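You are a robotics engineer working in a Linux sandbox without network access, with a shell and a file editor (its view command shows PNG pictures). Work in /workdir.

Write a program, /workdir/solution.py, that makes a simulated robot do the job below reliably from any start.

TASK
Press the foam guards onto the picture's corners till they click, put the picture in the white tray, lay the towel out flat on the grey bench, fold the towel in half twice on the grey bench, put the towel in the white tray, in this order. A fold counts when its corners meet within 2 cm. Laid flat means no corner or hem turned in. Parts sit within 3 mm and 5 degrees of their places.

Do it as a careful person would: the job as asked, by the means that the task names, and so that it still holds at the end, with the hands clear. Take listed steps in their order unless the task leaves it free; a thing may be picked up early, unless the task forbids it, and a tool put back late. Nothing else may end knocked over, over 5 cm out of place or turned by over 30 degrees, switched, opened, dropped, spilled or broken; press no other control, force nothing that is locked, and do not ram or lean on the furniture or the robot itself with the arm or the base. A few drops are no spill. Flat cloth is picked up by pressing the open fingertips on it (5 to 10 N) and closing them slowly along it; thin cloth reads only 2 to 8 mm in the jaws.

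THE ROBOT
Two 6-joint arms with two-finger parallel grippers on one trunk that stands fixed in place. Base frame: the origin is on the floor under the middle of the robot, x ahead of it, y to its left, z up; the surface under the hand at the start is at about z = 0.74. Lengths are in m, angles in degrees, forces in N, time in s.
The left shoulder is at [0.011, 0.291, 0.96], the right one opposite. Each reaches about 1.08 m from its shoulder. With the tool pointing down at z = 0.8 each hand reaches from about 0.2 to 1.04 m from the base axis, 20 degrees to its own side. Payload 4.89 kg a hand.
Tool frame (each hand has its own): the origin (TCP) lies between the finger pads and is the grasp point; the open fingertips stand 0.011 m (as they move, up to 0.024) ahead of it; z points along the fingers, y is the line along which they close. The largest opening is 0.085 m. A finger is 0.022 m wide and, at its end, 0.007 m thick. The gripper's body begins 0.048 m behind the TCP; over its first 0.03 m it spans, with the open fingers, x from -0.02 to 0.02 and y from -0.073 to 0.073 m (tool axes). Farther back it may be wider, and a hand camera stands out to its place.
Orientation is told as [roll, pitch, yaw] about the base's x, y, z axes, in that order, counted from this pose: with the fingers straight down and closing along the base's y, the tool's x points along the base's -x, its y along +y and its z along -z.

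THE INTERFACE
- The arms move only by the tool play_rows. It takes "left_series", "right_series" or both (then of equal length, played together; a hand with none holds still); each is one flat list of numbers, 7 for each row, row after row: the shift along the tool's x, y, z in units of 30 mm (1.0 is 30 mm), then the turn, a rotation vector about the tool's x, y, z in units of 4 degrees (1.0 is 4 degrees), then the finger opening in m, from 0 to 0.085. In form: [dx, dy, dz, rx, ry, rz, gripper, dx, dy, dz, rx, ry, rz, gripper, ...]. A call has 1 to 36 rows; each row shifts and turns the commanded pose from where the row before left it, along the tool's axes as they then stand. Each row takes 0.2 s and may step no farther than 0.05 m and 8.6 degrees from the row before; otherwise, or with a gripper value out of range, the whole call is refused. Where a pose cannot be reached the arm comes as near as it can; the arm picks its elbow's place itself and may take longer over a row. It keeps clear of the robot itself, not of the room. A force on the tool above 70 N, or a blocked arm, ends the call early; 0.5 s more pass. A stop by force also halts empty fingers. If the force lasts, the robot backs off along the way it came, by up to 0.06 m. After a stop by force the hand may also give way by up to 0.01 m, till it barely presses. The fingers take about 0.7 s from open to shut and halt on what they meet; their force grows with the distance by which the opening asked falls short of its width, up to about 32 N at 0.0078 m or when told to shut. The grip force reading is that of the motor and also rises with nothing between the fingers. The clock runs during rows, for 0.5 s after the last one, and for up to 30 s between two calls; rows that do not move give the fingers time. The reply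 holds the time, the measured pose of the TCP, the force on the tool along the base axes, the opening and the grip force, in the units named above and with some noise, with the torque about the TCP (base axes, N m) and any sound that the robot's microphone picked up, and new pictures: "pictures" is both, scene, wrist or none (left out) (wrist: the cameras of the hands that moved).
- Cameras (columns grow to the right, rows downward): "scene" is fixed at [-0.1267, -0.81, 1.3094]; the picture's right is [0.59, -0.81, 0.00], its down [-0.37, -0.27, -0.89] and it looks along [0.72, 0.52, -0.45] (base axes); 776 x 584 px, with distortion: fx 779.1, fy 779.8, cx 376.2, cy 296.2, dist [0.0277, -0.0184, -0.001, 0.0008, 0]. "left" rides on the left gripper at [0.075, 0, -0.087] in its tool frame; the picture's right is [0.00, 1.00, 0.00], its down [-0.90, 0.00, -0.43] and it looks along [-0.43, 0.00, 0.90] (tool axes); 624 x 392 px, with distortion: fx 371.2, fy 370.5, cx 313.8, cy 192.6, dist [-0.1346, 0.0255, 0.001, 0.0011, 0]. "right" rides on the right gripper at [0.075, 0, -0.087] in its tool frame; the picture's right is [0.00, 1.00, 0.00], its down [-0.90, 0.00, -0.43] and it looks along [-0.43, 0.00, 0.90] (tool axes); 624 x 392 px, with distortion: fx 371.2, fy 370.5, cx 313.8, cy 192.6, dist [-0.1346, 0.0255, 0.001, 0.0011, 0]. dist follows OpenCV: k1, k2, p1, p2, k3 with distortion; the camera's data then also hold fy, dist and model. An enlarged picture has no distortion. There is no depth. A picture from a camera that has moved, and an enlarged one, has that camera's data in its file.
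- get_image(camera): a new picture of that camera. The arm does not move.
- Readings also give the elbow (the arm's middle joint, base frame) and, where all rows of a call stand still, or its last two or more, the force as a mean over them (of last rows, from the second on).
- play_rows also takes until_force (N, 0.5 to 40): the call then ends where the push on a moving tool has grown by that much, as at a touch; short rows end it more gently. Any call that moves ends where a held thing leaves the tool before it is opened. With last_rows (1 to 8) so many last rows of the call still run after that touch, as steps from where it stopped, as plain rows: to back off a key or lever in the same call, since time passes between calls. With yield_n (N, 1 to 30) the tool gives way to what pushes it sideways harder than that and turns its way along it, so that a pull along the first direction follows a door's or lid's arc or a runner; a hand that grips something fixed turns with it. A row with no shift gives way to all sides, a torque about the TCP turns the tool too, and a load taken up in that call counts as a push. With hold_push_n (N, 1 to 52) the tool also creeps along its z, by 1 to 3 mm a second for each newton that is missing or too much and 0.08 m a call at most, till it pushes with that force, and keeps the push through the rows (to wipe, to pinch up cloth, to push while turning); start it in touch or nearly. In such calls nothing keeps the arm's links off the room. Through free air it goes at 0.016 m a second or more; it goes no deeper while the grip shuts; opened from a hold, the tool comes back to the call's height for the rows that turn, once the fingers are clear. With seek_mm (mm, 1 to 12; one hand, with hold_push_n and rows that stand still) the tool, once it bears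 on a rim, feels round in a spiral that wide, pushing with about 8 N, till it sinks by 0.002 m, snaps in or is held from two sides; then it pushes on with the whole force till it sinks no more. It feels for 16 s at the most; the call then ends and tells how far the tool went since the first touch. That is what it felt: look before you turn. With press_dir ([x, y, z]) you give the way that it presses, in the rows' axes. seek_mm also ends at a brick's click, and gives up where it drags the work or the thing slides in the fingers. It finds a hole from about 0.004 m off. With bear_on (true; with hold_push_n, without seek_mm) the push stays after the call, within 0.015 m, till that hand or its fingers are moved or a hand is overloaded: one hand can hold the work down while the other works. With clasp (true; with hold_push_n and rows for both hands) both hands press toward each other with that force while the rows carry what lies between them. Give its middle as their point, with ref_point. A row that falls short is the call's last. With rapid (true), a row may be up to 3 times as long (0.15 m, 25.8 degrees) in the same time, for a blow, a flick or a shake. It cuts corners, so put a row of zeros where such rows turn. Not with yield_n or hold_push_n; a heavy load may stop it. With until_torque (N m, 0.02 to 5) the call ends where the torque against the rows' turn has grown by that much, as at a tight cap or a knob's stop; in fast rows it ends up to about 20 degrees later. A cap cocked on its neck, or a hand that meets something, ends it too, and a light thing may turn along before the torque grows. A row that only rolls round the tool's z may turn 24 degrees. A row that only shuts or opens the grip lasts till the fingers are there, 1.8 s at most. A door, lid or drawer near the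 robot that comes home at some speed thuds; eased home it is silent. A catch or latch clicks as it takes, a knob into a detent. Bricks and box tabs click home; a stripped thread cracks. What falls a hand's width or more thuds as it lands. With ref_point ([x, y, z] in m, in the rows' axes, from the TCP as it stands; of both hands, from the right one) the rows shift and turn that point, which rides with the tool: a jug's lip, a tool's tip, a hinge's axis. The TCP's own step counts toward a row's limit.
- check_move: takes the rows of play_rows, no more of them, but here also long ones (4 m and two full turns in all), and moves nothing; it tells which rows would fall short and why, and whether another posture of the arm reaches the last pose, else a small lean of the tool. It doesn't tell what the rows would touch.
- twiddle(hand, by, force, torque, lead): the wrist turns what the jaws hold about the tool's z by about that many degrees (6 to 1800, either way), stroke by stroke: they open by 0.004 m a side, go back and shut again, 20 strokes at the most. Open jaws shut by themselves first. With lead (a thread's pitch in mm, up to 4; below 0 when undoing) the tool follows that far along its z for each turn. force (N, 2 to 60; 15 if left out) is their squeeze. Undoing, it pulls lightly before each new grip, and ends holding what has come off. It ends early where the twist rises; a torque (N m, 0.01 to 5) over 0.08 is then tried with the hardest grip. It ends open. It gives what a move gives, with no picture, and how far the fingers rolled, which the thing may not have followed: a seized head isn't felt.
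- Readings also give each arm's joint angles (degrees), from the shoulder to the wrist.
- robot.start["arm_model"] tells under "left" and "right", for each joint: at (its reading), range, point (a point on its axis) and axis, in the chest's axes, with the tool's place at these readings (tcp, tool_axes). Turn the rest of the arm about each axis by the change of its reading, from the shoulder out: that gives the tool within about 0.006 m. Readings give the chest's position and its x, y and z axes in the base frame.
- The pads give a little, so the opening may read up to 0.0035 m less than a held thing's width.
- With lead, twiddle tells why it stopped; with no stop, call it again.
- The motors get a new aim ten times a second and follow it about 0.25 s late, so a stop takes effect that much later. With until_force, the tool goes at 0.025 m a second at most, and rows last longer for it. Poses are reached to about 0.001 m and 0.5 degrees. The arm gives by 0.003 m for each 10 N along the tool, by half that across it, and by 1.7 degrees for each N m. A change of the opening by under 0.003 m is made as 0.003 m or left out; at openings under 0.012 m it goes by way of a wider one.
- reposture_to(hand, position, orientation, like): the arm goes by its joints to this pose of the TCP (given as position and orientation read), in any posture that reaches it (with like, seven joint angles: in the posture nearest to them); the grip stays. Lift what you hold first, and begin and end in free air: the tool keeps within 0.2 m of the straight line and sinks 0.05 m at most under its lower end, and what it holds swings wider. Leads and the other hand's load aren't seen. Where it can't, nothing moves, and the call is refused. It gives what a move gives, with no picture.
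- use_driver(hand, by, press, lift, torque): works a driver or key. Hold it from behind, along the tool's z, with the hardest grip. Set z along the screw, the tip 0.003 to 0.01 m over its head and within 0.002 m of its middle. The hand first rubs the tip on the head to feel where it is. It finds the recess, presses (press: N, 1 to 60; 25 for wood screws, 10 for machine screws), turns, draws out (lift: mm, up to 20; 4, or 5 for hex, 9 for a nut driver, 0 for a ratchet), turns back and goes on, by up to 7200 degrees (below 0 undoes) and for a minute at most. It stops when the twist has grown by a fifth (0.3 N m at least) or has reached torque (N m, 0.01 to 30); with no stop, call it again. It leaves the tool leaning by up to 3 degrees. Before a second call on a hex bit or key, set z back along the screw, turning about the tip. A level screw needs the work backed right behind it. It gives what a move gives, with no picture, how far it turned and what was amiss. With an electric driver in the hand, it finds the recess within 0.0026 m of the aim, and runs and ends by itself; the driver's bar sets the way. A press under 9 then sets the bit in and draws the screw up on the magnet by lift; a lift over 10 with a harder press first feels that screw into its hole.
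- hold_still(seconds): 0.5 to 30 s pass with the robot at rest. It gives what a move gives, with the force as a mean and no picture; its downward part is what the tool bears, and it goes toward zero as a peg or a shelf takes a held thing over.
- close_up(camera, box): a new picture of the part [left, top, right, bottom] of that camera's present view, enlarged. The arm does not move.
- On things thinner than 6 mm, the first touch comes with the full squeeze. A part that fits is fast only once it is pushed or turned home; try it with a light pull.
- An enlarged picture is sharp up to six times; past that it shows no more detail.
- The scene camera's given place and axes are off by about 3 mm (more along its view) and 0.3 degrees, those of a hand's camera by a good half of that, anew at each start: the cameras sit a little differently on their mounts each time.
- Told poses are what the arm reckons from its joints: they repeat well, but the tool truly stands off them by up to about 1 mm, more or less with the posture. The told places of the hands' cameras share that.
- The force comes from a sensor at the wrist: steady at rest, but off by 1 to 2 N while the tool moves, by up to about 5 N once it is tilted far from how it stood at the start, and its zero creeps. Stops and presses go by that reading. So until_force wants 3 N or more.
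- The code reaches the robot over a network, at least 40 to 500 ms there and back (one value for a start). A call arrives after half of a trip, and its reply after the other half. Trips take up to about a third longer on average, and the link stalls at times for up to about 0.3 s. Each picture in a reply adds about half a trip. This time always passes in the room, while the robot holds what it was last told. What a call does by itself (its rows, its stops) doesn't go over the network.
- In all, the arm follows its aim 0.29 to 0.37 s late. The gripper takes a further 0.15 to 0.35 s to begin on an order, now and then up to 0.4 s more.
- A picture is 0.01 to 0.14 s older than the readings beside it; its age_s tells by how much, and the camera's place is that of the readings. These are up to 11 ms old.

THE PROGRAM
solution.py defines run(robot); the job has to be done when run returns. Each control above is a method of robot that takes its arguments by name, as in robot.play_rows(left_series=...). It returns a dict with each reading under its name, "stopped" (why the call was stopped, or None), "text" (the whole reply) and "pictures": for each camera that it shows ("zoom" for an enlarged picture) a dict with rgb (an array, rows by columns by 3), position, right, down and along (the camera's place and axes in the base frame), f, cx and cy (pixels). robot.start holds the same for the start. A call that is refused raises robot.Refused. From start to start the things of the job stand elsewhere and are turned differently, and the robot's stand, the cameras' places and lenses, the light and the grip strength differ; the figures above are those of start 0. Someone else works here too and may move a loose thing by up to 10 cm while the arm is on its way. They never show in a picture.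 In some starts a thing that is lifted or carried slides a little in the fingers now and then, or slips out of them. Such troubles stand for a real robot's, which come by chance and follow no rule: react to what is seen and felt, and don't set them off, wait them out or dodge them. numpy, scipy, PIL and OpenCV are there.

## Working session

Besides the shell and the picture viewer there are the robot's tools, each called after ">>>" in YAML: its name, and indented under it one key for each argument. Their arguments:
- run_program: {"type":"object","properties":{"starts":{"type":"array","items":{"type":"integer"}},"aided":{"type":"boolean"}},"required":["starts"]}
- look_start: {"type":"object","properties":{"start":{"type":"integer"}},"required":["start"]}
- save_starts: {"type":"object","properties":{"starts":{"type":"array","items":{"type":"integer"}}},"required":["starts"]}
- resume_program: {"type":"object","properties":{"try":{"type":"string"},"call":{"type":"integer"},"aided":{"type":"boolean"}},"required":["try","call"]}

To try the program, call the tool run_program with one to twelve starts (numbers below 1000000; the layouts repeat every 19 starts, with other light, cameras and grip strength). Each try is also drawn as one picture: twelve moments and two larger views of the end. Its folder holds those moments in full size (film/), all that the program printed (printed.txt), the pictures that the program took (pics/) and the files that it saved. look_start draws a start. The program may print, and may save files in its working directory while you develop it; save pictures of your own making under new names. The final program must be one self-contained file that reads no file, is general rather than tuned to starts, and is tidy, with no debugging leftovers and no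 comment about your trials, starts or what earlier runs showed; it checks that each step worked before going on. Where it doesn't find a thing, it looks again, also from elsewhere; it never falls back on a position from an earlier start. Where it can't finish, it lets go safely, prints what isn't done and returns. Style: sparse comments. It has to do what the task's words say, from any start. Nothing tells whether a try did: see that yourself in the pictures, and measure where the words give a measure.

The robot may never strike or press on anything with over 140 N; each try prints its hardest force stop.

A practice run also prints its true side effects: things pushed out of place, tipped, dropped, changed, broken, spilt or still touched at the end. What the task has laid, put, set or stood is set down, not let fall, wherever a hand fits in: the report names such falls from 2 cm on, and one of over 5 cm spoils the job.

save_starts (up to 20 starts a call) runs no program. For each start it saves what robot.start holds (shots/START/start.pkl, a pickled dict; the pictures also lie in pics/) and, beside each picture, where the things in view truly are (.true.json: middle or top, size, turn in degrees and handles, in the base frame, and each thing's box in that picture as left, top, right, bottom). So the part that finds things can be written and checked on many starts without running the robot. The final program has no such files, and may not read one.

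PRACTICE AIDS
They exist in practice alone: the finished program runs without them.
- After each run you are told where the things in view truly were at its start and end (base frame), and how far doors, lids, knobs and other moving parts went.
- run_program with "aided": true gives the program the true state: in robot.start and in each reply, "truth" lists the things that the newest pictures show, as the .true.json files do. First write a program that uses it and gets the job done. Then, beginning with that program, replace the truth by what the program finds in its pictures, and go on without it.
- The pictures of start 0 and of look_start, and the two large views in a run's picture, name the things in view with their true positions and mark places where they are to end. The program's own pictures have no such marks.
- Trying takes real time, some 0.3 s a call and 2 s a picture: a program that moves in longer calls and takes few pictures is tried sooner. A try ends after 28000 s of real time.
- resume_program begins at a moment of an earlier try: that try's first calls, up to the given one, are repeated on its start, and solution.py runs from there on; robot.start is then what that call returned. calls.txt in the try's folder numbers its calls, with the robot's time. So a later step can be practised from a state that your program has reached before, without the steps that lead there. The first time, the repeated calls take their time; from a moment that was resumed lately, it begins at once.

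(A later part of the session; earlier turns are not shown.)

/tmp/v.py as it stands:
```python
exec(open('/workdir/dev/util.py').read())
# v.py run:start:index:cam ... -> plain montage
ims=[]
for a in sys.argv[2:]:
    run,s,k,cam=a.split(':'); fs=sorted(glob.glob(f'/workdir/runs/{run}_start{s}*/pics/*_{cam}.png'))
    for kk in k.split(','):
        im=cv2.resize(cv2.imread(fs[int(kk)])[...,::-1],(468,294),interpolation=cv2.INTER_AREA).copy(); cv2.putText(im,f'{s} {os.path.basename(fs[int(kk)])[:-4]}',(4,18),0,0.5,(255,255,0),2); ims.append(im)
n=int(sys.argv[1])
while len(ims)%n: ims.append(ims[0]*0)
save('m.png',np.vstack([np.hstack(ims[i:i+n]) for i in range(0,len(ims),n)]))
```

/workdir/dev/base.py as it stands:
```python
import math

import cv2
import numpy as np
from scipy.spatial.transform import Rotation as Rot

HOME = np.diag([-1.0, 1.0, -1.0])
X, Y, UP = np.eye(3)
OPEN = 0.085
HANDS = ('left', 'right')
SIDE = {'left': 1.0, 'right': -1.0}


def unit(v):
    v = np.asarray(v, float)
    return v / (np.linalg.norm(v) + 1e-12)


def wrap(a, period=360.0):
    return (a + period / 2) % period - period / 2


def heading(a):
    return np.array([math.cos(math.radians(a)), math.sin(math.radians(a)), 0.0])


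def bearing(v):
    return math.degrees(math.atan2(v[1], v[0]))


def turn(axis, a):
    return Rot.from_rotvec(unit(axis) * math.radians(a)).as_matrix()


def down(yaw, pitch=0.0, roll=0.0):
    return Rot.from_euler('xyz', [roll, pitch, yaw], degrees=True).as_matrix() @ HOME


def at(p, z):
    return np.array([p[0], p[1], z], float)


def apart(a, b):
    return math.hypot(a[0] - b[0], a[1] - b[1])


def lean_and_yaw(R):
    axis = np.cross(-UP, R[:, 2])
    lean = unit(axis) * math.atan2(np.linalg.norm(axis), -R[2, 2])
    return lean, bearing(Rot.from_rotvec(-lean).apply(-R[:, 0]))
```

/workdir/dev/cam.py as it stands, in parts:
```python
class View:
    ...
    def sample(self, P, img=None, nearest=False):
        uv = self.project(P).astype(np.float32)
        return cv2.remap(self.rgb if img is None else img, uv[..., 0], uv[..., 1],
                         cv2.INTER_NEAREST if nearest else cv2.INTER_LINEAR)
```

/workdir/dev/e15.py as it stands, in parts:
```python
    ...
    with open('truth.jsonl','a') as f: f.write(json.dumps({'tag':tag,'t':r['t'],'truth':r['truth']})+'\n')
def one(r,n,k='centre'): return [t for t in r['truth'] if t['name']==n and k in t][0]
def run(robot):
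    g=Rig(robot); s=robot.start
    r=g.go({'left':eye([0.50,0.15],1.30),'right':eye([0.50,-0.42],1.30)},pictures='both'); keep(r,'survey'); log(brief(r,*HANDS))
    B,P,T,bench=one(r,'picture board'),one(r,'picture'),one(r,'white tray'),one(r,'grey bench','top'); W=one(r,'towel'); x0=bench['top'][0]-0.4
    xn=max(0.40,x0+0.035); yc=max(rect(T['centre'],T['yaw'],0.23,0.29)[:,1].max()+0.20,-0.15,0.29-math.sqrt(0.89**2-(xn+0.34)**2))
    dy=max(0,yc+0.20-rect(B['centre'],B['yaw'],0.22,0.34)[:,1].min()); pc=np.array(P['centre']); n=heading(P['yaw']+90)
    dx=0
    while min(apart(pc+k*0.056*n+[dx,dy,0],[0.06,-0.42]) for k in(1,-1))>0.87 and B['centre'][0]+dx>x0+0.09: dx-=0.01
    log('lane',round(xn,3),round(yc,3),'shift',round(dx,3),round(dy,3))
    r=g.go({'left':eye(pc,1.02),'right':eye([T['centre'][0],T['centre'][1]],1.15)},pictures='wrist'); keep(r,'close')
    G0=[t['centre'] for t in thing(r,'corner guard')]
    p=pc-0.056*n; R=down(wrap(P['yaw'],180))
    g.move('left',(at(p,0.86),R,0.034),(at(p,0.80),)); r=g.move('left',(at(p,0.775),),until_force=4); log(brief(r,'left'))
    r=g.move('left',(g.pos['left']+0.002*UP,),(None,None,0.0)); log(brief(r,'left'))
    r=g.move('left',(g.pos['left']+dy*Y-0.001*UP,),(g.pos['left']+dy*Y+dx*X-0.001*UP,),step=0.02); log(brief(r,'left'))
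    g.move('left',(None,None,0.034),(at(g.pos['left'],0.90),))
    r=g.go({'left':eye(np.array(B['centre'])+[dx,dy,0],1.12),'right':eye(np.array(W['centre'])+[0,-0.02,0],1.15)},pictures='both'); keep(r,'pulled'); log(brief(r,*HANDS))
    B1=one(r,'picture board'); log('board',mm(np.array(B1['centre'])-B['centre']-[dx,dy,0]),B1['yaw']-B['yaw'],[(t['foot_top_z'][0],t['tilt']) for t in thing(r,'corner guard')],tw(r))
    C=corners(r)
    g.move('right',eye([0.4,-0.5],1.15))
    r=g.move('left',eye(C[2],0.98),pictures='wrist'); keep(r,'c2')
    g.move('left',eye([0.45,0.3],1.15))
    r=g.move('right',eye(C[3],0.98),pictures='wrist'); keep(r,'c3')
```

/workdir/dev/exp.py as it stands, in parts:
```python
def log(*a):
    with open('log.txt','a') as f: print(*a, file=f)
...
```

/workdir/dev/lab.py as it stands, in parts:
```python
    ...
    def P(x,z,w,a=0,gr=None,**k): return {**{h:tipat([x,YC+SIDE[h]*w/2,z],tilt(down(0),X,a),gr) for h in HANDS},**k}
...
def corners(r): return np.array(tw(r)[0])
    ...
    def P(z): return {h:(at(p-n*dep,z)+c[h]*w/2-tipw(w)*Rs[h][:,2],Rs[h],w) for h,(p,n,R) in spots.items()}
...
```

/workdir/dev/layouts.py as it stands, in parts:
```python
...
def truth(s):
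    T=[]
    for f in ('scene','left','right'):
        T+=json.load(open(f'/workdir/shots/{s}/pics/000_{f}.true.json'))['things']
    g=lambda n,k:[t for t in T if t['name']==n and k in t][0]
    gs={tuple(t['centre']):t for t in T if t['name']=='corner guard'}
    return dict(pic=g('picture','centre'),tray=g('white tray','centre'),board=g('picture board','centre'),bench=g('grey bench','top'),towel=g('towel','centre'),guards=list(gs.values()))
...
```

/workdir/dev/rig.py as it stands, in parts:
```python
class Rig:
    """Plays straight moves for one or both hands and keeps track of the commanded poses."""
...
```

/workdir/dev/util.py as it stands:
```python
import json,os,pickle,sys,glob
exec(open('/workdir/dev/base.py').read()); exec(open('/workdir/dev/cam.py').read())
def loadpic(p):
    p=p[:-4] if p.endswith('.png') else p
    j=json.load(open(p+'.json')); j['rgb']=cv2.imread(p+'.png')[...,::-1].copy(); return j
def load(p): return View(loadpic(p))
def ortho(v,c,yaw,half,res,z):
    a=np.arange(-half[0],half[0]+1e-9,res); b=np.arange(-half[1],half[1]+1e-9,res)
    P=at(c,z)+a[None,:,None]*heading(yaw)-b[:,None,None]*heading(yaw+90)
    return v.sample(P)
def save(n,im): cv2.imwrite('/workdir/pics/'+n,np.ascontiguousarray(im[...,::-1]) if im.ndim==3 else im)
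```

View /workdir/pics/m.png

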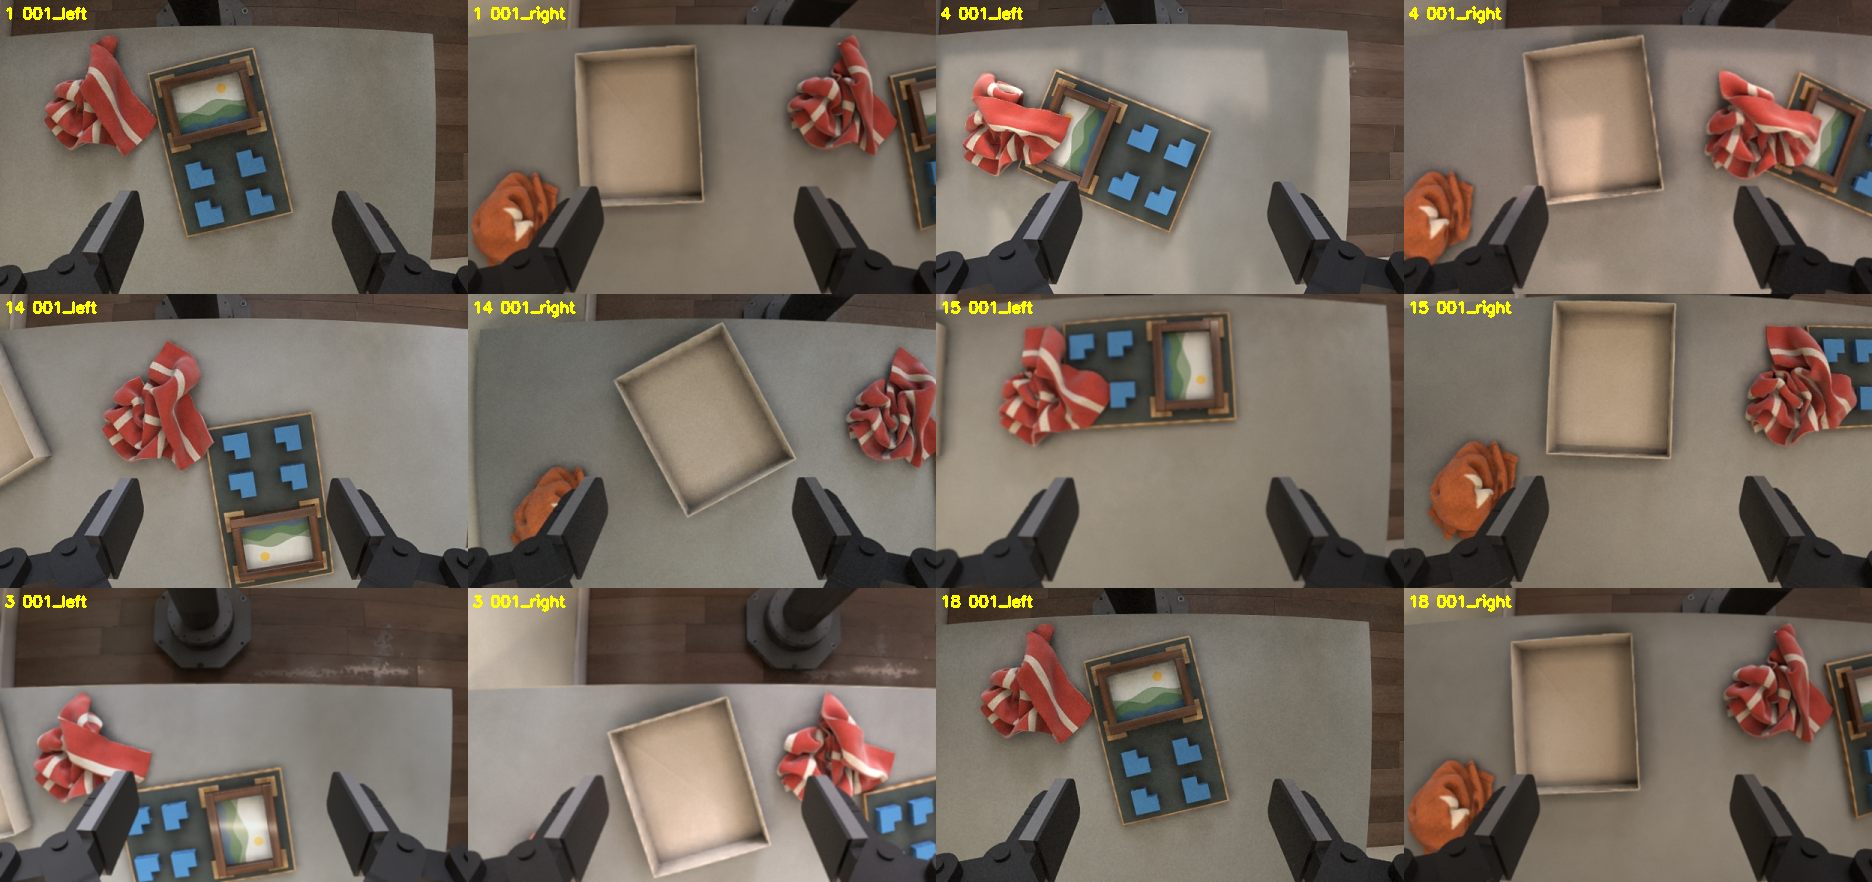

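```bash
cd /workdir; sed -i 's/_start{s}\*\/pics/_start{s}\/pics/' /tmp/v.py; python3 - <<'E'
s=open('dev/e15.py').read()
s=s.replace("def one(r,n,k='centre'): return [t for t in r['truth'] if t['name']==n and k in t][0]","""SEEN={}
def one(r,n,k='centre'):
    for t in r['truth']:
        SEEN[t['name'],'centre' if 'centre' in t else 'top']=t
        if t['name']=='white tray' and 'top' in t: SEEN['white tray','centre']=dict(t,centre=t['top'])
        if t['name']=='picture': SEEN['picture board','centre']=dict(t,centre=np.array(t['centre'])-0.078*heading(t['yaw']+90))
    return SEEN[n,k]""").replace("g=Rig(robot); s=robot.start","g=Rig(robot); one(robot.start,'picture')").replace("C=corners(r)","C=np.array(one(r,'towel')['own_corners'])")
open('dev/e15.py','w').write(s)
E
cat dev/base.py dev/cam.py dev/kin.py dev/rig.py dev/exp.py dev/lab.py dev/e15.py > solution.py; python3 -c "import ast;ast.parse(open('solution.py').read())"
```

```text
(no output)
```

>>> run_program:
  starts: [1,3,4,5,6,8,10,11,14,15,16,18]
  aided: true

```text
start 1: the program ran to its end; ended at 33 s after 12 calls; force stops 0; side effects: none; picture: runs/019_start1/film.png
truly, at the start (base frame, m): corner guard middle [0.479, 0.187, 0.763], turned -125.0 degrees; corner guard middle [0.542, 0.143, 0.763], turned -125.0 degrees; corner guard middle [0.422, 0.105, 0.763], turned -125.0 degrees; corner guard middle [0.484, 0.061, 0.763], turned -125.0 degrees; picture middle [0.618, 0.029, 0.764], turned -125.0 degrees; white tray top [0.524, -0.553, 0.744], turned -101.0 degrees; towel middle [0.505, -0.153, 0.761], its own corners [[0.462, -0.181, 0.743], [0.546, -0.265, 0.744], [0.542, -0.044, 0.766], [0.358, -0.145, 0.745]], 30% lying open; grey bench top [0.72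, -0.22, 0.74], turned -90.0 degrees; picture board middle [0.554, 0.074, 0.749], turned -125.0 degrees; white tray middle [0.524, -0.553, 0.767], turned -101.0 degrees
truly, at the end (base frame, m): corner guard middle [0.479, 0.346, 0.763], turned -125.0 degrees; corner guard middle [0.542, 0.304, 0.763], turned -125.0 degrees; corner guard middle [0.422, 0.265, 0.763], turned -125.0 degrees; corner guard middle [0.485, 0.222, 0.763], turned -125.0 degrees; picture middle [0.618, 0.191, 0.764], turned -125.0 degrees; white tray top [0.524, -0.553, 0.744], turned -101.0 degrees; towel middle [0.505, -0.151, 0.759], its own corners [[0.462, -0.181, 0.743], [0.546, -0.265, 0.744], [0.548, -0.02, 0.743], [0.358, -0.145, 0.744]], 32% lying open; grey bench top [0.72, -0.22, 0.74], turned -90.0 degrees; picture board middle [0.554, 0.235, 0.749], turned -125.0 degrees; white tray middle [0.524, -0.553, 0.767], turned -101.0 degrees

start 3: the program ran to its end; ended at 30 s after 12 calls; force stops 0; side effects: none; picture: runs/019_start3/film.png
truly, at the start (base frame, m): corner guard middle [0.686, -0.038, 0.763], turned 10.0 degrees; corner guard middle [0.673, 0.037, 0.763], turned 10.0 degrees; corner guard middle [0.784, -0.022, 0.763], turned 10.0 degrees; corner guard middle [0.772, 0.053, 0.763], turned 10.0 degrees; picture middle [0.701, 0.171, 0.764], turned 10.0 degrees; white tray top [0.612, -0.447, 0.744], turned -73.0 degrees; towel middle [0.555, -0.164, 0.762], its own corners [[0.523, -0.2, 0.743], [0.628, -0.254, 0.743], [0.55, -0.016, 0.744], [0.426, -0.171, 0.743]], 27% lying open; grey bench top [0.82, -0.17, 0.74], turned -90.0 degrees; white tray middle [0.612, -0.447, 0.767], turned -73.0 degrees; picture board middle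 [0.714, 0.094, 0.749], turned 10.0 degrees
truly, at the end (base frame, m): corner guard middle [0.506, 0.159, 0.763], turned 12.0 degrees; corner guard middle [0.49, 0.234, 0.763], turned 12.0 degrees; corner guard middle [0.602, 0.178, 0.763], turned 12.0 degrees; corner guard middle [0.587, 0.253, 0.763], turned 11.0 degrees; picture middle [0.513, 0.37, 0.764], turned 10.0 degrees; towel middle [0.555, -0.164, 0.762], its own corners [[0.523, -0.2, 0.743], [0.628, -0.254, 0.743], [0.549, -0.016, 0.744], [0.426, -0.171, 0.743]], 27% lying open; grey bench top [0.82, -0.17, 0.74], turned -90.0 degrees; picture board middle [0.528, 0.292, 0.749], turned 10.0 degrees; white tray middle [0.612, -0.447, 0.767], turned -73.0 degrees

start 4: the program ran to its end; ended at 31 s after 12 calls; force stops 0; side effects: none; picture: runs/019_start4/film.png
truly, at the start (base frame, m): corner guard middle [0.615, 0.127, 0.763], turned 158.0 degrees; corner guard middle [0.587, 0.057, 0.763], turned 158.0 degrees; corner guard middle [0.522, 0.164, 0.763], turned 158.0 degrees; corner guard middle [0.494, 0.094, 0.763], turned 158.0 degrees; picture middle [0.493, -0.043, 0.764], turned 158.0 degrees; white tray top [0.462, -0.509, 0.744], turned -82.0 degrees; towel middle [0.474, -0.196, 0.767], its own corners [[0.445, -0.234, 0.743], [0.557, -0.266, 0.743], [0.457, -0.049, 0.764], [0.359, -0.257, 0.743]], 26% lying open; grey bench top [0.67, -0.27, 0.74], turned -90.0 degrees; picture board middle [0.522, 0.029, 0.749], turned 158.0 degrees; white tray middle [0.462, -0.509, 0.767], turned -82.0 degrees
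truly, at the end (base frame, m): picture middle [0.494, 0.175, 0.764], turned 158.0 degrees; white tray top [0.462, -0.509, 0.744], turned -82.0 degrees; towel middle [0.472, -0.19, 0.761], its own corners [[0.445, -0.234, 0.743], [0.557, -0.265, 0.743], [0.404, -0.053, 0.743], [0.365, -0.259, 0.743]], 30% lying open; grey bench top [0.67, -0.27, 0.74], turned -90.0 degrees; white tray middle [0.462, -0.509, 0.767], turned -82.0 degrees; picture board middle [0.524, 0.246, 0.749], turned 158.0 degrees

start 5: the program ran to its end; ended at 35 s after 12 calls; force stops 0; side effects: none; picture: runs/019_start5/film.png
truly, at the start (base frame, m): corner guard middle [0.463, 0.211, 0.763], turned -170.0 degrees; corner guard middle [0.476, 0.136, 0.763], turned -170.0 degrees; corner guard middle [0.365, 0.193, 0.763], turned -170.0 degrees; corner guard middle [0.378, 0.118, 0.763], turned -170.0 degrees; picture middle [0.45, 0.001, 0.764], turned -170.0 degrees; towel middle [0.518, -0.137, 0.764], its own corners [[0.483, -0.169, 0.743], [0.591, -0.216, 0.743], [0.51, 0.013, 0.776], [0.382, -0.175, 0.743]], 26% lying open; grey bench top [0.67, -0.17, 0.74], turned -90.0 degrees; picture board middle [0.436, 0.078, 0.749], turned -170.0 degrees; white tray middle [0.474, -0.424, 0.767], turned -111.0 degrees; orange t-shirt middle [0.671, -0.77, 0.772], its own corners (two of the hem, then the upper outer ends) [[0.586, -0.785, 0.742], [0.663, -0.767, 0.741], [0.719, -0.869, 0.741], [0.614, -0.696, 0.741]], the middle of its top edge [0.761, -0.798, 0.742], 20% lying open
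truly, at the end (base frame, m): corner guard middle [0.475, 0.374, 0.763], turned -169.0 degrees; corner guard middle [0.361, 0.427, 0.763], turned -167.0 degrees; corner guard middle [0.376, 0.354, 0.763], turned -168.0 degrees; picture middle [0.45, 0.244, 0.764], turned -170.0 degrees; towel middle [0.517, -0.135, 0.762], its own corners [[0.483, -0.169, 0.743], [0.59, -0.216, 0.743], [0.493, 0.006, 0.744], [0.384, -0.176, 0.743]], 27% lying open; grey bench top [0.67, -0.17, 0.74], turned -90.0 degrees; white tray middle [0.474, -0.424, 0.767], turned -111.0 degrees; picture board middle [0.436, 0.319, 0.749], turned -170.0 degrees

start 6: the program ran to its end; ended at 29 s after 12 calls; force stops 0; side effects: none; picture: runs/019_start6/film.png
truly, at the start (base frame, m): corner guard middle [0.568, 0.107, 0.763], turned -18.0 degrees; corner guard middle [0.591, 0.18, 0.763], turned -18.0 degrees; corner guard middle [0.663, 0.077, 0.763], turned -18.0 degrees; corner guard middle [0.687, 0.149, 0.763], turned -18.0 degrees; picture middle [0.678, 0.286, 0.764], turned -18.0 degrees; white tray top [0.483, -0.477, 0.744], turned -90.0 degrees; towel middle [0.454, -0.053, 0.762], its own corners [[0.417, -0.078, 0.743], [0.511, -0.146, 0.743], [0.489, 0.087, 0.743], [0.315, -0.033, 0.743]], 26% lying open; grey bench top [0.72, -0.12, 0.74], turned -90.0 degrees; picture board middle [0.654, 0.212, 0.749], turned -18.0 degrees; white tray middle [0.483, -0.477, 0.767], turned -90.0 degrees
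truly, at the end (base frame, m): corner guard middle [0.502, 0.14, 0.763], turned -17.0 degrees; corner guard middle [0.525, 0.212, 0.763], turned -17.0 degrees; corner guard middle [0.598, 0.11, 0.763], turned -17.0 degrees; corner guard middle [0.62, 0.182, 0.763], turned -17.0 degrees; picture middle [0.61, 0.32, 0.764], turned -18.0 degrees; towel middle [0.454, -0.053, 0.762], its own corners [[0.417, -0.078, 0.743], [0.511, -0.146, 0.743], [0.486, 0.09, 0.744], [0.315, -0.033, 0.743]], 26% lying open; grey bench top [0.72, -0.12, 0.74], turned -90.0 degrees; picture board middle [0.587, 0.245, 0.749], turned -17.0 degrees

start 8: the program ran to its end; ended at 32 s after 12 calls; force stops 0; side effects: none; picture: runs/019_start8/film.png
truly, at the start (base frame, m): corner guard middle [0.711, 0.086, 0.763], turned 131.0 degrees; corner guard middle [0.654, 0.036, 0.763], turned 131.0 degrees; corner guard middle [0.646, 0.162, 0.763], turned 131.0 degrees; corner guard middle [0.588, 0.112, 0.763], turned 131.0 degrees; picture middle [0.525, -0.01, 0.764], turned 131.0 degrees; white tray top [0.509, -0.529, 0.744], turned -103.0 degrees; towel middle [0.597, -0.197, 0.761], its own corners [[0.548, -0.203, 0.743], [0.6, -0.307, 0.743], [0.689, -0.072, 0.744], [0.486, -0.114, 0.769]], 27% lying open; grey bench top [0.72, -0.27, 0.74], turned -90.0 degrees; picture board middle [0.584, 0.041, 0.749], turned 131.0 degrees; white tray middle [0.509, -0.529, 0.767], turned -103.0 degrees
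truly, at the end (base frame, m): corner guard middle [0.718, 0.269, 0.763], turned 126.0 degrees; corner guard middle [0.655, 0.229, 0.763], turned 127.0 degrees; corner guard middle [0.658, 0.348, 0.763], turned 125.0 degrees; corner guard middle [0.595, 0.305, 0.763], turned 126.0 degrees; picture middle [0.527, 0.19, 0.764], turned 131.0 degrees; white tray top [0.509, -0.529, 0.744], turned -103.0 degrees; towel middle [0.597, -0.185, 0.757], its own corners [[0.548, -0.203, 0.743], [0.6, -0.307, 0.743], [0.716, -0.064, 0.744], [0.5, -0.038, 0.756]], 34% lying open; grey bench top [0.72, -0.27, 0.74], turned -90.0 degrees; picture board middle [0.586, 0.24, 0.749], turned 131.0 degrees

start 10: the program ran to its end; ended at 32 s after 12 calls; force stops 0; side effects: none; picture: runs/019_start10/film.png
truly, at the start (base frame, m): corner guard middle [0.558, 0.075, 0.763], turned -56.0 degrees; corner guard middle [0.621, 0.118, 0.763], turned -56.0 degrees; corner guard middle [0.614, -0.007, 0.763], turned -56.0 degrees; corner guard middle [0.677, 0.035, 0.763], turned -56.0 degrees; picture middle [0.755, 0.149, 0.764], turned -56.0 degrees; white tray top [0.541, -0.507, 0.744], turned -82.0 degrees; towel middle [0.55, -0.166, 0.763], its own corners [[0.511, -0.186, 0.743], [0.604, -0.258, 0.743], [0.573, -0.034, 0.753], [0.416, -0.162, 0.743]], 23% lying open; grey bench top [0.77, -0.22, 0.74], turned -90.0 degrees; picture board middle [0.69, 0.105, 0.749], turned -56.0 degrees; white tray middle [0.541, -0.507, 0.767], turned -82.0 degrees
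truly, at the end (base frame, m): corner guard middle [0.466, 0.204, 0.763], turned -54.0 degrees; corner guard middle [0.527, 0.248, 0.763], turned -55.0 degrees; corner guard middle [0.523, 0.123, 0.763], turned -54.0 degrees; corner guard middle [0.584, 0.166, 0.763], turned -55.0 degrees; picture middle [0.658, 0.28, 0.764], turned -56.0 degrees; white tray top [0.541, -0.507, 0.744], turned -82.0 degrees; towel middle [0.55, -0.165, 0.763], its own corners [[0.511, -0.186, 0.743], [0.604, -0.258, 0.743], [0.575, -0.031, 0.743], [0.416, -0.162, 0.743]], 24% lying open; grey bench top [0.77, -0.22, 0.74], turned -90.0 degrees; picture board middle [0.595, 0.236, 0.749], turned -56.0 degrees; white tray middle [0.541, -0.507, 0.767], turned -82.0 degrees

start 11: the program ran to its end; ended at 29 s after 12 calls; force stops 0; side effects: none; picture: runs/019_start11/film.png
truly, at the start (base frame, m): corner guard middle [0.498, 0.147, 0.763], turned 157.0 degrees; corner guard middle [0.468, 0.077, 0.763], turned 157.0 degrees; corner guard middle [0.406, 0.186, 0.763], turned 157.0 degrees; corner guard middle [0.376, 0.116, 0.763], turned 157.0 degrees; picture middle [0.373, -0.022, 0.764], turned 157.0 degrees; white tray top [0.384, -0.571, 0.744], turned -85.0 degrees; towel middle [0.403, -0.203, 0.762], its own corners [[0.361, -0.231, 0.743], [0.444, -0.314, 0.745], [0.453, -0.077, 0.761], [0.258, -0.195, 0.744]], 29% lying open; grey bench top [0.62, -0.22, 0.74], turned -90.0 degrees; white tray middle [0.384, -0.571, 0.767], turned -85.0 degrees; picture board middle [0.403, 0.05, 0.749], turned 157.0 degrees
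truly, at the end (base frame, m): corner guard middle [0.502, 0.335, 0.763], turned 154.0 degrees; corner guard middle [0.469, 0.268, 0.763], turned 154.0 degrees; corner guard middle [0.378, 0.31, 0.763], turned 155.0 degrees; picture middle [0.371, 0.176, 0.764], turned 157.0 degrees; towel middle [0.404, -0.194, 0.759], its own corners [[0.361, -0.231, 0.743], [0.444, -0.314, 0.745], [0.476, -0.019, 0.743], [0.259, -0.196, 0.744]], 39% lying open; grey bench top [0.62, -0.22, 0.74], turned -90.0 degrees; picture board middle [0.403, 0.247, 0.749], turned 157.0 degrees; white tray middle [0.384, -0.571, 0.767], turned -85.0 degrees

start 14: the program ran to its end; ended at 34 s after 12 calls; force stops 0; side effects: none; picture: runs/019_start14/film.png
truly, at the start (base frame, m): corner guard middle [0.509, 0.252, 0.763], turned -81.0 degrees; corner guard middle [0.584, 0.263, 0.763], turned -81.0 degrees; corner guard middle [0.525, 0.153, 0.763], turned -81.0 degrees; corner guard middle [0.6, 0.165, 0.763], turned -81.0 degrees; picture middle [0.718, 0.234, 0.764], turned -81.0 degrees; towel middle [0.461, -0.009, 0.761], its own corners [[0.4, -0.034, 0.743], [0.51, -0.11, 0.743], [0.515, 0.109, 0.776], [0.309, 0.013, 0.744]], 30% lying open; grey bench top [0.67, -0.12, 0.74], turned -90.0 degrees; picture board middle [0.641, 0.222, 0.749], turned -81.0 degrees; white tray middle [0.473, -0.414, 0.767], turned -62.0 degrees
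truly, at the end (base frame, m): corner guard middle [0.402, 0.318, 0.763], turned -81.0 degrees; corner guard middle [0.477, 0.331, 0.763], turned -81.0 degrees; corner guard middle [0.419, 0.22, 0.763], turned -80.0 degrees; corner guard middle [0.493, 0.232, 0.763], turned -81.0 degrees; picture middle [0.61, 0.303, 0.764], turned -81.0 degrees; towel middle [0.461, -0.008, 0.76], its own corners [[0.4, -0.034, 0.743], [0.51, -0.11, 0.743], [0.513, 0.133, 0.745], [0.309, 0.013, 0.744]], 31% lying open; grey bench top [0.67, -0.12, 0.74], turned -90.0 degrees; picture board middle [0.534, 0.29, 0.749], turned -81.0 degrees

start 15: the program ran to its end; ended at 30 s after 12 calls; force stops 0; side effects: none; picture: runs/019_start15/film.png
truly, at the start (base frame, m): corner guard middle [0.329, -0.026, 0.763], turned 3.0 degrees; corner guard middle [0.325, 0.05, 0.763], turned 3.0 degrees; corner guard middle [0.425, 0.056, 0.763], turned 1.0 degrees; picture middle [0.368, 0.18, 0.764], turned 3.0 degrees; towel middle [0.417, -0.109, 0.764], its own corners [[0.39, -0.147, 0.743], [0.498, -0.189, 0.743], [0.403, 0.029, 0.757], [0.276, -0.16, 0.745]], 29% lying open; grey bench top [0.62, -0.17, 0.74], turned -90.0 degrees; picture board middle [0.372, 0.102, 0.749], turned 3.0 degrees; white tray middle [0.398, -0.476, 0.767], turned -92.0 degrees
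truly, at the end (base frame, m): corner guard middle [0.328, 0.095, 0.763], turned 3.0 degrees; corner guard middle [0.324, 0.17, 0.763], turned 3.0 degrees; corner guard middle [0.425, 0.084, 0.763], turned -4.0 degrees; corner guard middle [0.423, 0.178, 0.763], turned -4.0 degrees; picture middle [0.368, 0.302, 0.764], turned 3.0 degrees; towel middle [0.417, -0.082, 0.758], its own corners [[0.39, -0.146, 0.743], [0.5, -0.188, 0.743], [0.424, 0.129, 0.773], [0.247, -0.102, 0.745]], 47% lying open; grey bench top [0.62, -0.17, 0.74], turned -90.0 degrees; picture board middle [0.371, 0.223, 0.749], turned 3.0 degrees; white tray middle [0.398, -0.476, 0.767], turned -92.0 degrees

start 16: the program ran to its end; ended at 30 s after 12 calls; force stops 0; side effects: none; picture: runs/019_start16/film.png
truly, at the start (base frame, m): corner guard middle [0.379, -0.089, 0.763], turned -4.0 degrees; corner guard middle [0.384, -0.013, 0.763], turned -4.0 degrees; corner guard middle [0.479, -0.095, 0.763], turned -4.0 degrees; corner guard middle [0.484, -0.02, 0.763], turned -4.0 degrees; picture middle [0.442, 0.111, 0.764], turned -4.0 degrees; white tray top [0.478, -0.543, 0.744], turned -68.0 degrees; towel middle [0.503, -0.222, 0.76], its own corners [[0.477, -0.264, 0.743], [0.588, -0.299, 0.744], [0.503, -0.093, 0.783], [0.355, -0.272, 0.743]], 30% lying open; grey bench top [0.67, -0.27, 0.74], turned -90.0 degrees; picture board middle [0.437, 0.033, 0.749], turned -4.0 degrees; white tray middle [0.478, -0.543, 0.767], turned -68.0 degrees
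truly, at the end (base frame, m): corner guard middle [0.38, 0.102, 0.763], turned -3.0 degrees; corner guard middle [0.385, 0.176, 0.763], turned -3.0 degrees; corner guard middle [0.472, 0.1, 0.763], turned -12.0 degrees; corner guard middle [0.48, 0.169, 0.763], turned -5.0 degrees; picture middle [0.442, 0.304, 0.764], turned -4.0 degrees; white tray top [0.478, -0.543, 0.744], turned -68.0 degrees; towel middle [0.502, -0.214, 0.757], its own corners [[0.477, -0.264, 0.743], [0.588, -0.299, 0.744], [0.485, -0.044, 0.744], [0.35, -0.261, 0.743]], 36% lying open; grey bench top [0.67, -0.27, 0.74], turned -90.0 degrees; picture board middle [0.436, 0.225, 0.749], turned -4.0 degrees; white tray middle [0.478, -0.543, 0.767], turned -68.0 degrees

start 18: the program ran to its end; ended at 28 s after 12 calls; force stops 0; side effects: none; picture: runs/019_start18/film.png
truly, at the start (base frame, m): corner guard middle [0.636, 0.098, 0.763], turned 104.0 degrees; corner guard middle [0.562, 0.081, 0.763], turned 104.0 degrees; corner guard middle [0.612, 0.196, 0.763], turned 104.0 degrees; corner guard middle [0.538, 0.178, 0.763], turned 104.0 degrees; picture middle [0.426, 0.099, 0.764], turned 104.0 degrees; towel middle [0.421, -0.141, 0.761], its own corners [[0.386, -0.165, 0.743], [0.475, -0.241, 0.743], [0.456, -0.01, 0.743], [0.281, -0.102, 0.743]], 26% lying open; grey bench top [0.67, -0.22, 0.74], turned -90.0 degrees; picture board middle [0.502, 0.117, 0.749], turned 104.0 degrees; white tray middle [0.473, -0.54, 0.767], turned -87.0 degrees; orange t-shirt middle [0.671, -0.82, 0.772], its own corners (two of the hem, then the upper outer ends) [[0.586, -0.835, 0.742], [0.663, -0.817, 0.741], [0.719, -0.919, 0.741], [0.614, -0.746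, 0.741]], the middle of its top edge [0.761, -0.848, 0.742], 20% lying open
truly, at the end (base frame, m): corner guard middle [0.635, 0.175, 0.763], turned 103.0 degrees; corner guard middle [0.561, 0.157, 0.763], turned 104.0 degrees; corner guard middle [0.612, 0.272, 0.763], turned 103.0 degrees; corner guard middle [0.538, 0.255, 0.763], turned 104.0 degrees; picture middle [0.426, 0.177, 0.764], turned 104.0 degrees; towel middle [0.421, -0.141, 0.761], its own corners [[0.386, -0.165, 0.743], [0.475, -0.241, 0.743], [0.459, -0.004, 0.744], [0.281, -0.103, 0.743]], 27% lying open; grey bench top [0.67, -0.22, 0.74], turned -90.0 degrees; picture board middle [0.501, 0.195, 0.749], turned 104.0 degrees
```

```bash
cd /workdir; ls runs/019_start1/pics | grep png | tr '\n' ' '; A=""; for s in 1 3 4 5 6 8 10 11 14 15 16 18; do A="$A 019:$s:3:right"; done; python3 /tmp/v.py 4 $A
```

```text
000_left.png 000_right.png 000_scene.png 001_left.png 001_right.png 001_scene.png 002_left.png 002_right.png 010_left.png 010_right.png 010_scene.png 012_left.png 015_right.png 
```

View /workdir/pics/m.png

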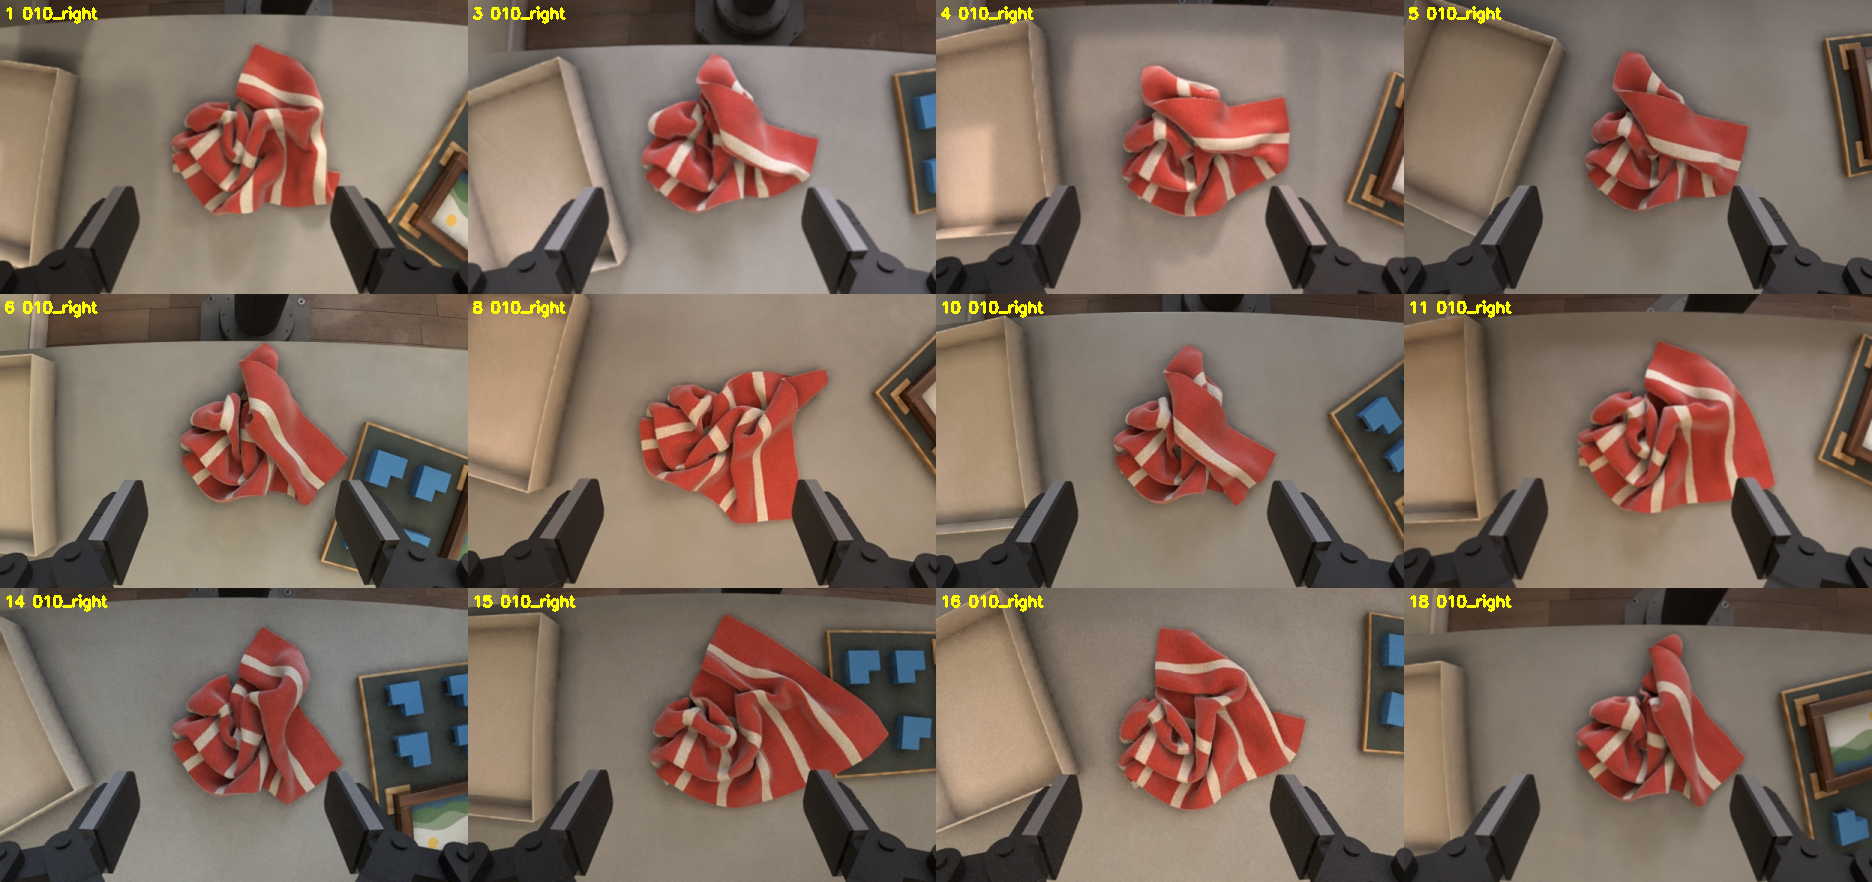

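```bash
cd /workdir; cat > dev/data.py <<'E'
exec(open('/workdir/dev/util.py').read())
def rect(c,yaw,a,b): return np.array([at(c,c[2] if len(c)>2 else 0)+i*a/2*heading(yaw)+j*b/2*heading(yaw+90) for i,j in((1,1),(-1,1),(-1,-1),(1,-1))])
def lab19(s):
    d=f'/workdir/runs/019_start{s}'; L=[json.loads(l) for l in open(d+'/truth.jsonl')]; out={}
    fs={c:sorted(glob.glob(d+f'/pics/*_{c}.png')) for c in('left','right')}
    cur={}
    for f in('scene','left','right'):
        for t in json.load(open(f'/workdir/shots/{s}/pics/000_{f}.true.json'))['things']: cur[t['name']]=t
    for l,(a,b) in zip(L,((1,1),(2,2),(3,3),(4,None),(None,4))):
        cur=dict(cur)
        for t in l['truth']:
            cur[t['name']]=t
            if t['name']=='picture': cur['picture board']=dict(t,centre=(np.array(t['centre'])-0.078*heading(t['yaw']+90)).tolist())
        cur['guards']=[t for t in l['truth'] if t['name']=='corner guard']
        out[l['tag']]=(fs['left'][a] if a else None,fs['right'][b] if b else None,cur)
    return out
S19=[1,3,4,5,6,8,10,11,14,15,16,18]
E
cat > /tmp/c.py <<'E'
exec(open('/workdir/dev/data.py').read())
def st(v,P):
    px=v.sample(np.array(P,float).reshape(1,-1,3))[0].astype(float); px=px[px.sum(1)>0]
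    return np.median(px,0) if len(px) else np.ones(3)
def ch(c,w): 
    c=np.log(c/w); return '%5.2f %5.2f %5.2f'%(c[0]-c[1],c[1]-c[2],c.mean())
print('bench rgb | (r-g, g-b, lum) guard | board | frame | rim | red || benchR | tray | red')
for s in S19:
    l,r,T=lab19(s)['survey']; v=load(l); u=load(r); B=T['picture board']; P=T['picture']; tr=T['white tray']; tc=tr.get('centre',tr.get('top'))
    w=st(v,[[x,y,0.74] for x in np.linspace(.45,.6,5) for y in np.linspace(.38,.44,4)]); wr=st(u,[at(tc,0.74)+[x,y,0] for x in np.linspace(-.05,.05,5) for y in (-.2,.2)])
    a,b=heading(P['yaw']),heading(P['yaw']+90); pc=np.array(P['centre']); bc=np.array(B['centre'])
    def red(v):
        px=v.sample(np.array([[at(T['towel']['centre'],0.77)+[x,y,0] for x in np.linspace(-.04,.04,15) for y in np.linspace(-.04,.04,15)]]))[0].astype(float)+1; return np.median(px[px[:,0]>1.4*px[:,1]],0) if (px[:,0]>1.4*px[:,1]).any() else np.ones(3)
    print(s,w.astype(int),'|',ch(st(v,[at(g['centre'],0.773) for g in T['guards']]),w),'|',ch(st(v,[at(bc-b*k,0.754) for k in(.02,.05,.1,.14)]),w),'|',ch(st(v,[at(pc+k*0.056*b+j*a,0.774) for k in(1,-1) for j in(-.04,0,.04)]),w),'|',ch(st(v,[at(bc+k*0.107*a+j*b,0.754) for k in(1,-1) for j in(-.04,0,.04)]),w),'|',ch(red(v),w),'||',wr.astype(int),ch(st(u,[at(tc,0.744)+[x,y,0] for x in(-.05,0,.05) for y in(-.05,0,.05)]),wr),'|',ch(red(u),wr))
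E
python3 /tmp/c.py; python3 - <<'E'
exec(open('/workdir/dev/data.py').read())
fs=sorted(glob.glob('/workdir/runs/009_start9/pics/*_left.png')); print(len(fs))
ims=[cv2.imread(lab19(4)['close'][0]),cv2.imread(lab19(14)['close'][0]),cv2.imread(lab19(4)['close'][1])]+[cv2.imread(f) for f in fs[1:7]]
cv2.imwrite('/workdir/pics/m.png',np.vstack([np.hstack(ims[i:i+3]) for i in (0,3,6)]))
E
```

```text
bench rgb | (r-g, g-b, lum) guard | board | frame | rim | red || benchR | tray | red
1 [141 129 112] | -0.55 -0.35  0.02 | -0.06  0.01 -0.45 |  0.30  0.17 -0.42 |  0.16  0.19  0.02 |  0.81  0.12 -0.48 || [149 136 117]  0.06  0.06  0.13 |  0.76  0.05 -0.46
3 [127 124 117] | -0.54 -0.35  0.14 | -0.07 -0.01 -0.44 |  0.30  0.17 -0.23 | -0.02  0.01 -0.50 |  0.85  0.06 -0.28 || [147  70  60] -0.61 -0.02  0.78 |  0.05  0.01 -0.06
4 [129 125 117] | -0.54 -0.35  0.07 | -0.05 -0.02 -0.56 |  0.37  0.17 -0.54 |  0.08  0.18 -0.48 |  0.80  0.09 -0.10 || [135 121 113]  0.07  0.09  0.16 |  0.75  0.13 -0.46
5 [107 103  94] | -0.58 -0.41 -0.09 | -0.06 -0.01 -0.76 |  0.31  0.14 -0.72 |  0.16  0.19 -0.11 |  0.91  0.06 -0.35 || [111 104  96]  0.09  0.12  0.21 |  0.76  0.11 -0.35
6 [152 148 132] | -0.57 -0.37 -0.17 | -0.06  0.00 -0.74 |  0.33  0.23 -0.60 |  0.16  0.20 -0.26 |  0.86  0.11 -0.57 || [125 118 104]  0.07  0.11  0.20 |  0.78  0.14 -0.60
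8 [176 161 141] | -0.54 -0.36 -0.11 | -0.06  0.02 -0.66 |  0.28  0.16 -0.60 |  0.16  0.18 -0.31 |  0.80  0.09 -0.48 || [136 120 104]  0.07  0.07  0.23 |  0.78  0.06 -0.56
10 [149 129 109] | -0.56 -0.38 -0.00 | -0.07 -0.01 -0.58 |  0.28  0.18 -0.31 |  0.14  0.19 -0.07 |  0.90  0.07 -0.39 || [142 132 120]  0.09  0.12  0.12 |  0.79  0.13 -0.51
11 [126 113  98] | -0.60 -0.40  0.06 | -0.09 -0.03 -0.58 |  0.37  0.20 -0.66 |  0.13  0.20  0.06 |  0.84  0.12 -0.46 || [131 117 102]  0.07  0.11  0.23 |  0.76  0.10 -0.42
14 [147 141 133] | -0.57 -0.34 -0.16 | -0.09  0.02 -0.69 |  0.33  0.22 -0.60 |  0.15  0.22 -0.02 |  0.86  0.12 -0.59 || [124 122 114]  0.09  0.07  0.20 |  0.82  0.09 -0.67
15 [135 125 111] | -0.57 -0.39 -0.11 |  0.29 -0.02 -0.52 |  0.25  0.11 -0.61 |  0.13  0.18 -0.43 |  0.77  0.07 -0.52 || [130 121 109]  0.07  0.10  0.21 |  0.73  0.11 -0.61
16 [130 122 108] | -0.56 -0.38 -0.13 | -0.06 -0.01 -0.70 |  0.31  0.16 -0.75 |  0.14  0.18 -0.29 |  0.84  0.07 -0.52 || [134 119 107]  0.05  0.07  0.29 |  0.79  0.12 -0.50
18 [119 113 101] | -0.57 -0.39 -0.06 | -0.10 -0.01 -0.64 |  0.34  0.25 -0.66 |  0.13  0.17 -0.03 |  0.93  0.13 -0.53 || [122 113 102]  0.08  0.13  0.15 |  0.74  0.16 -0.66
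22
```

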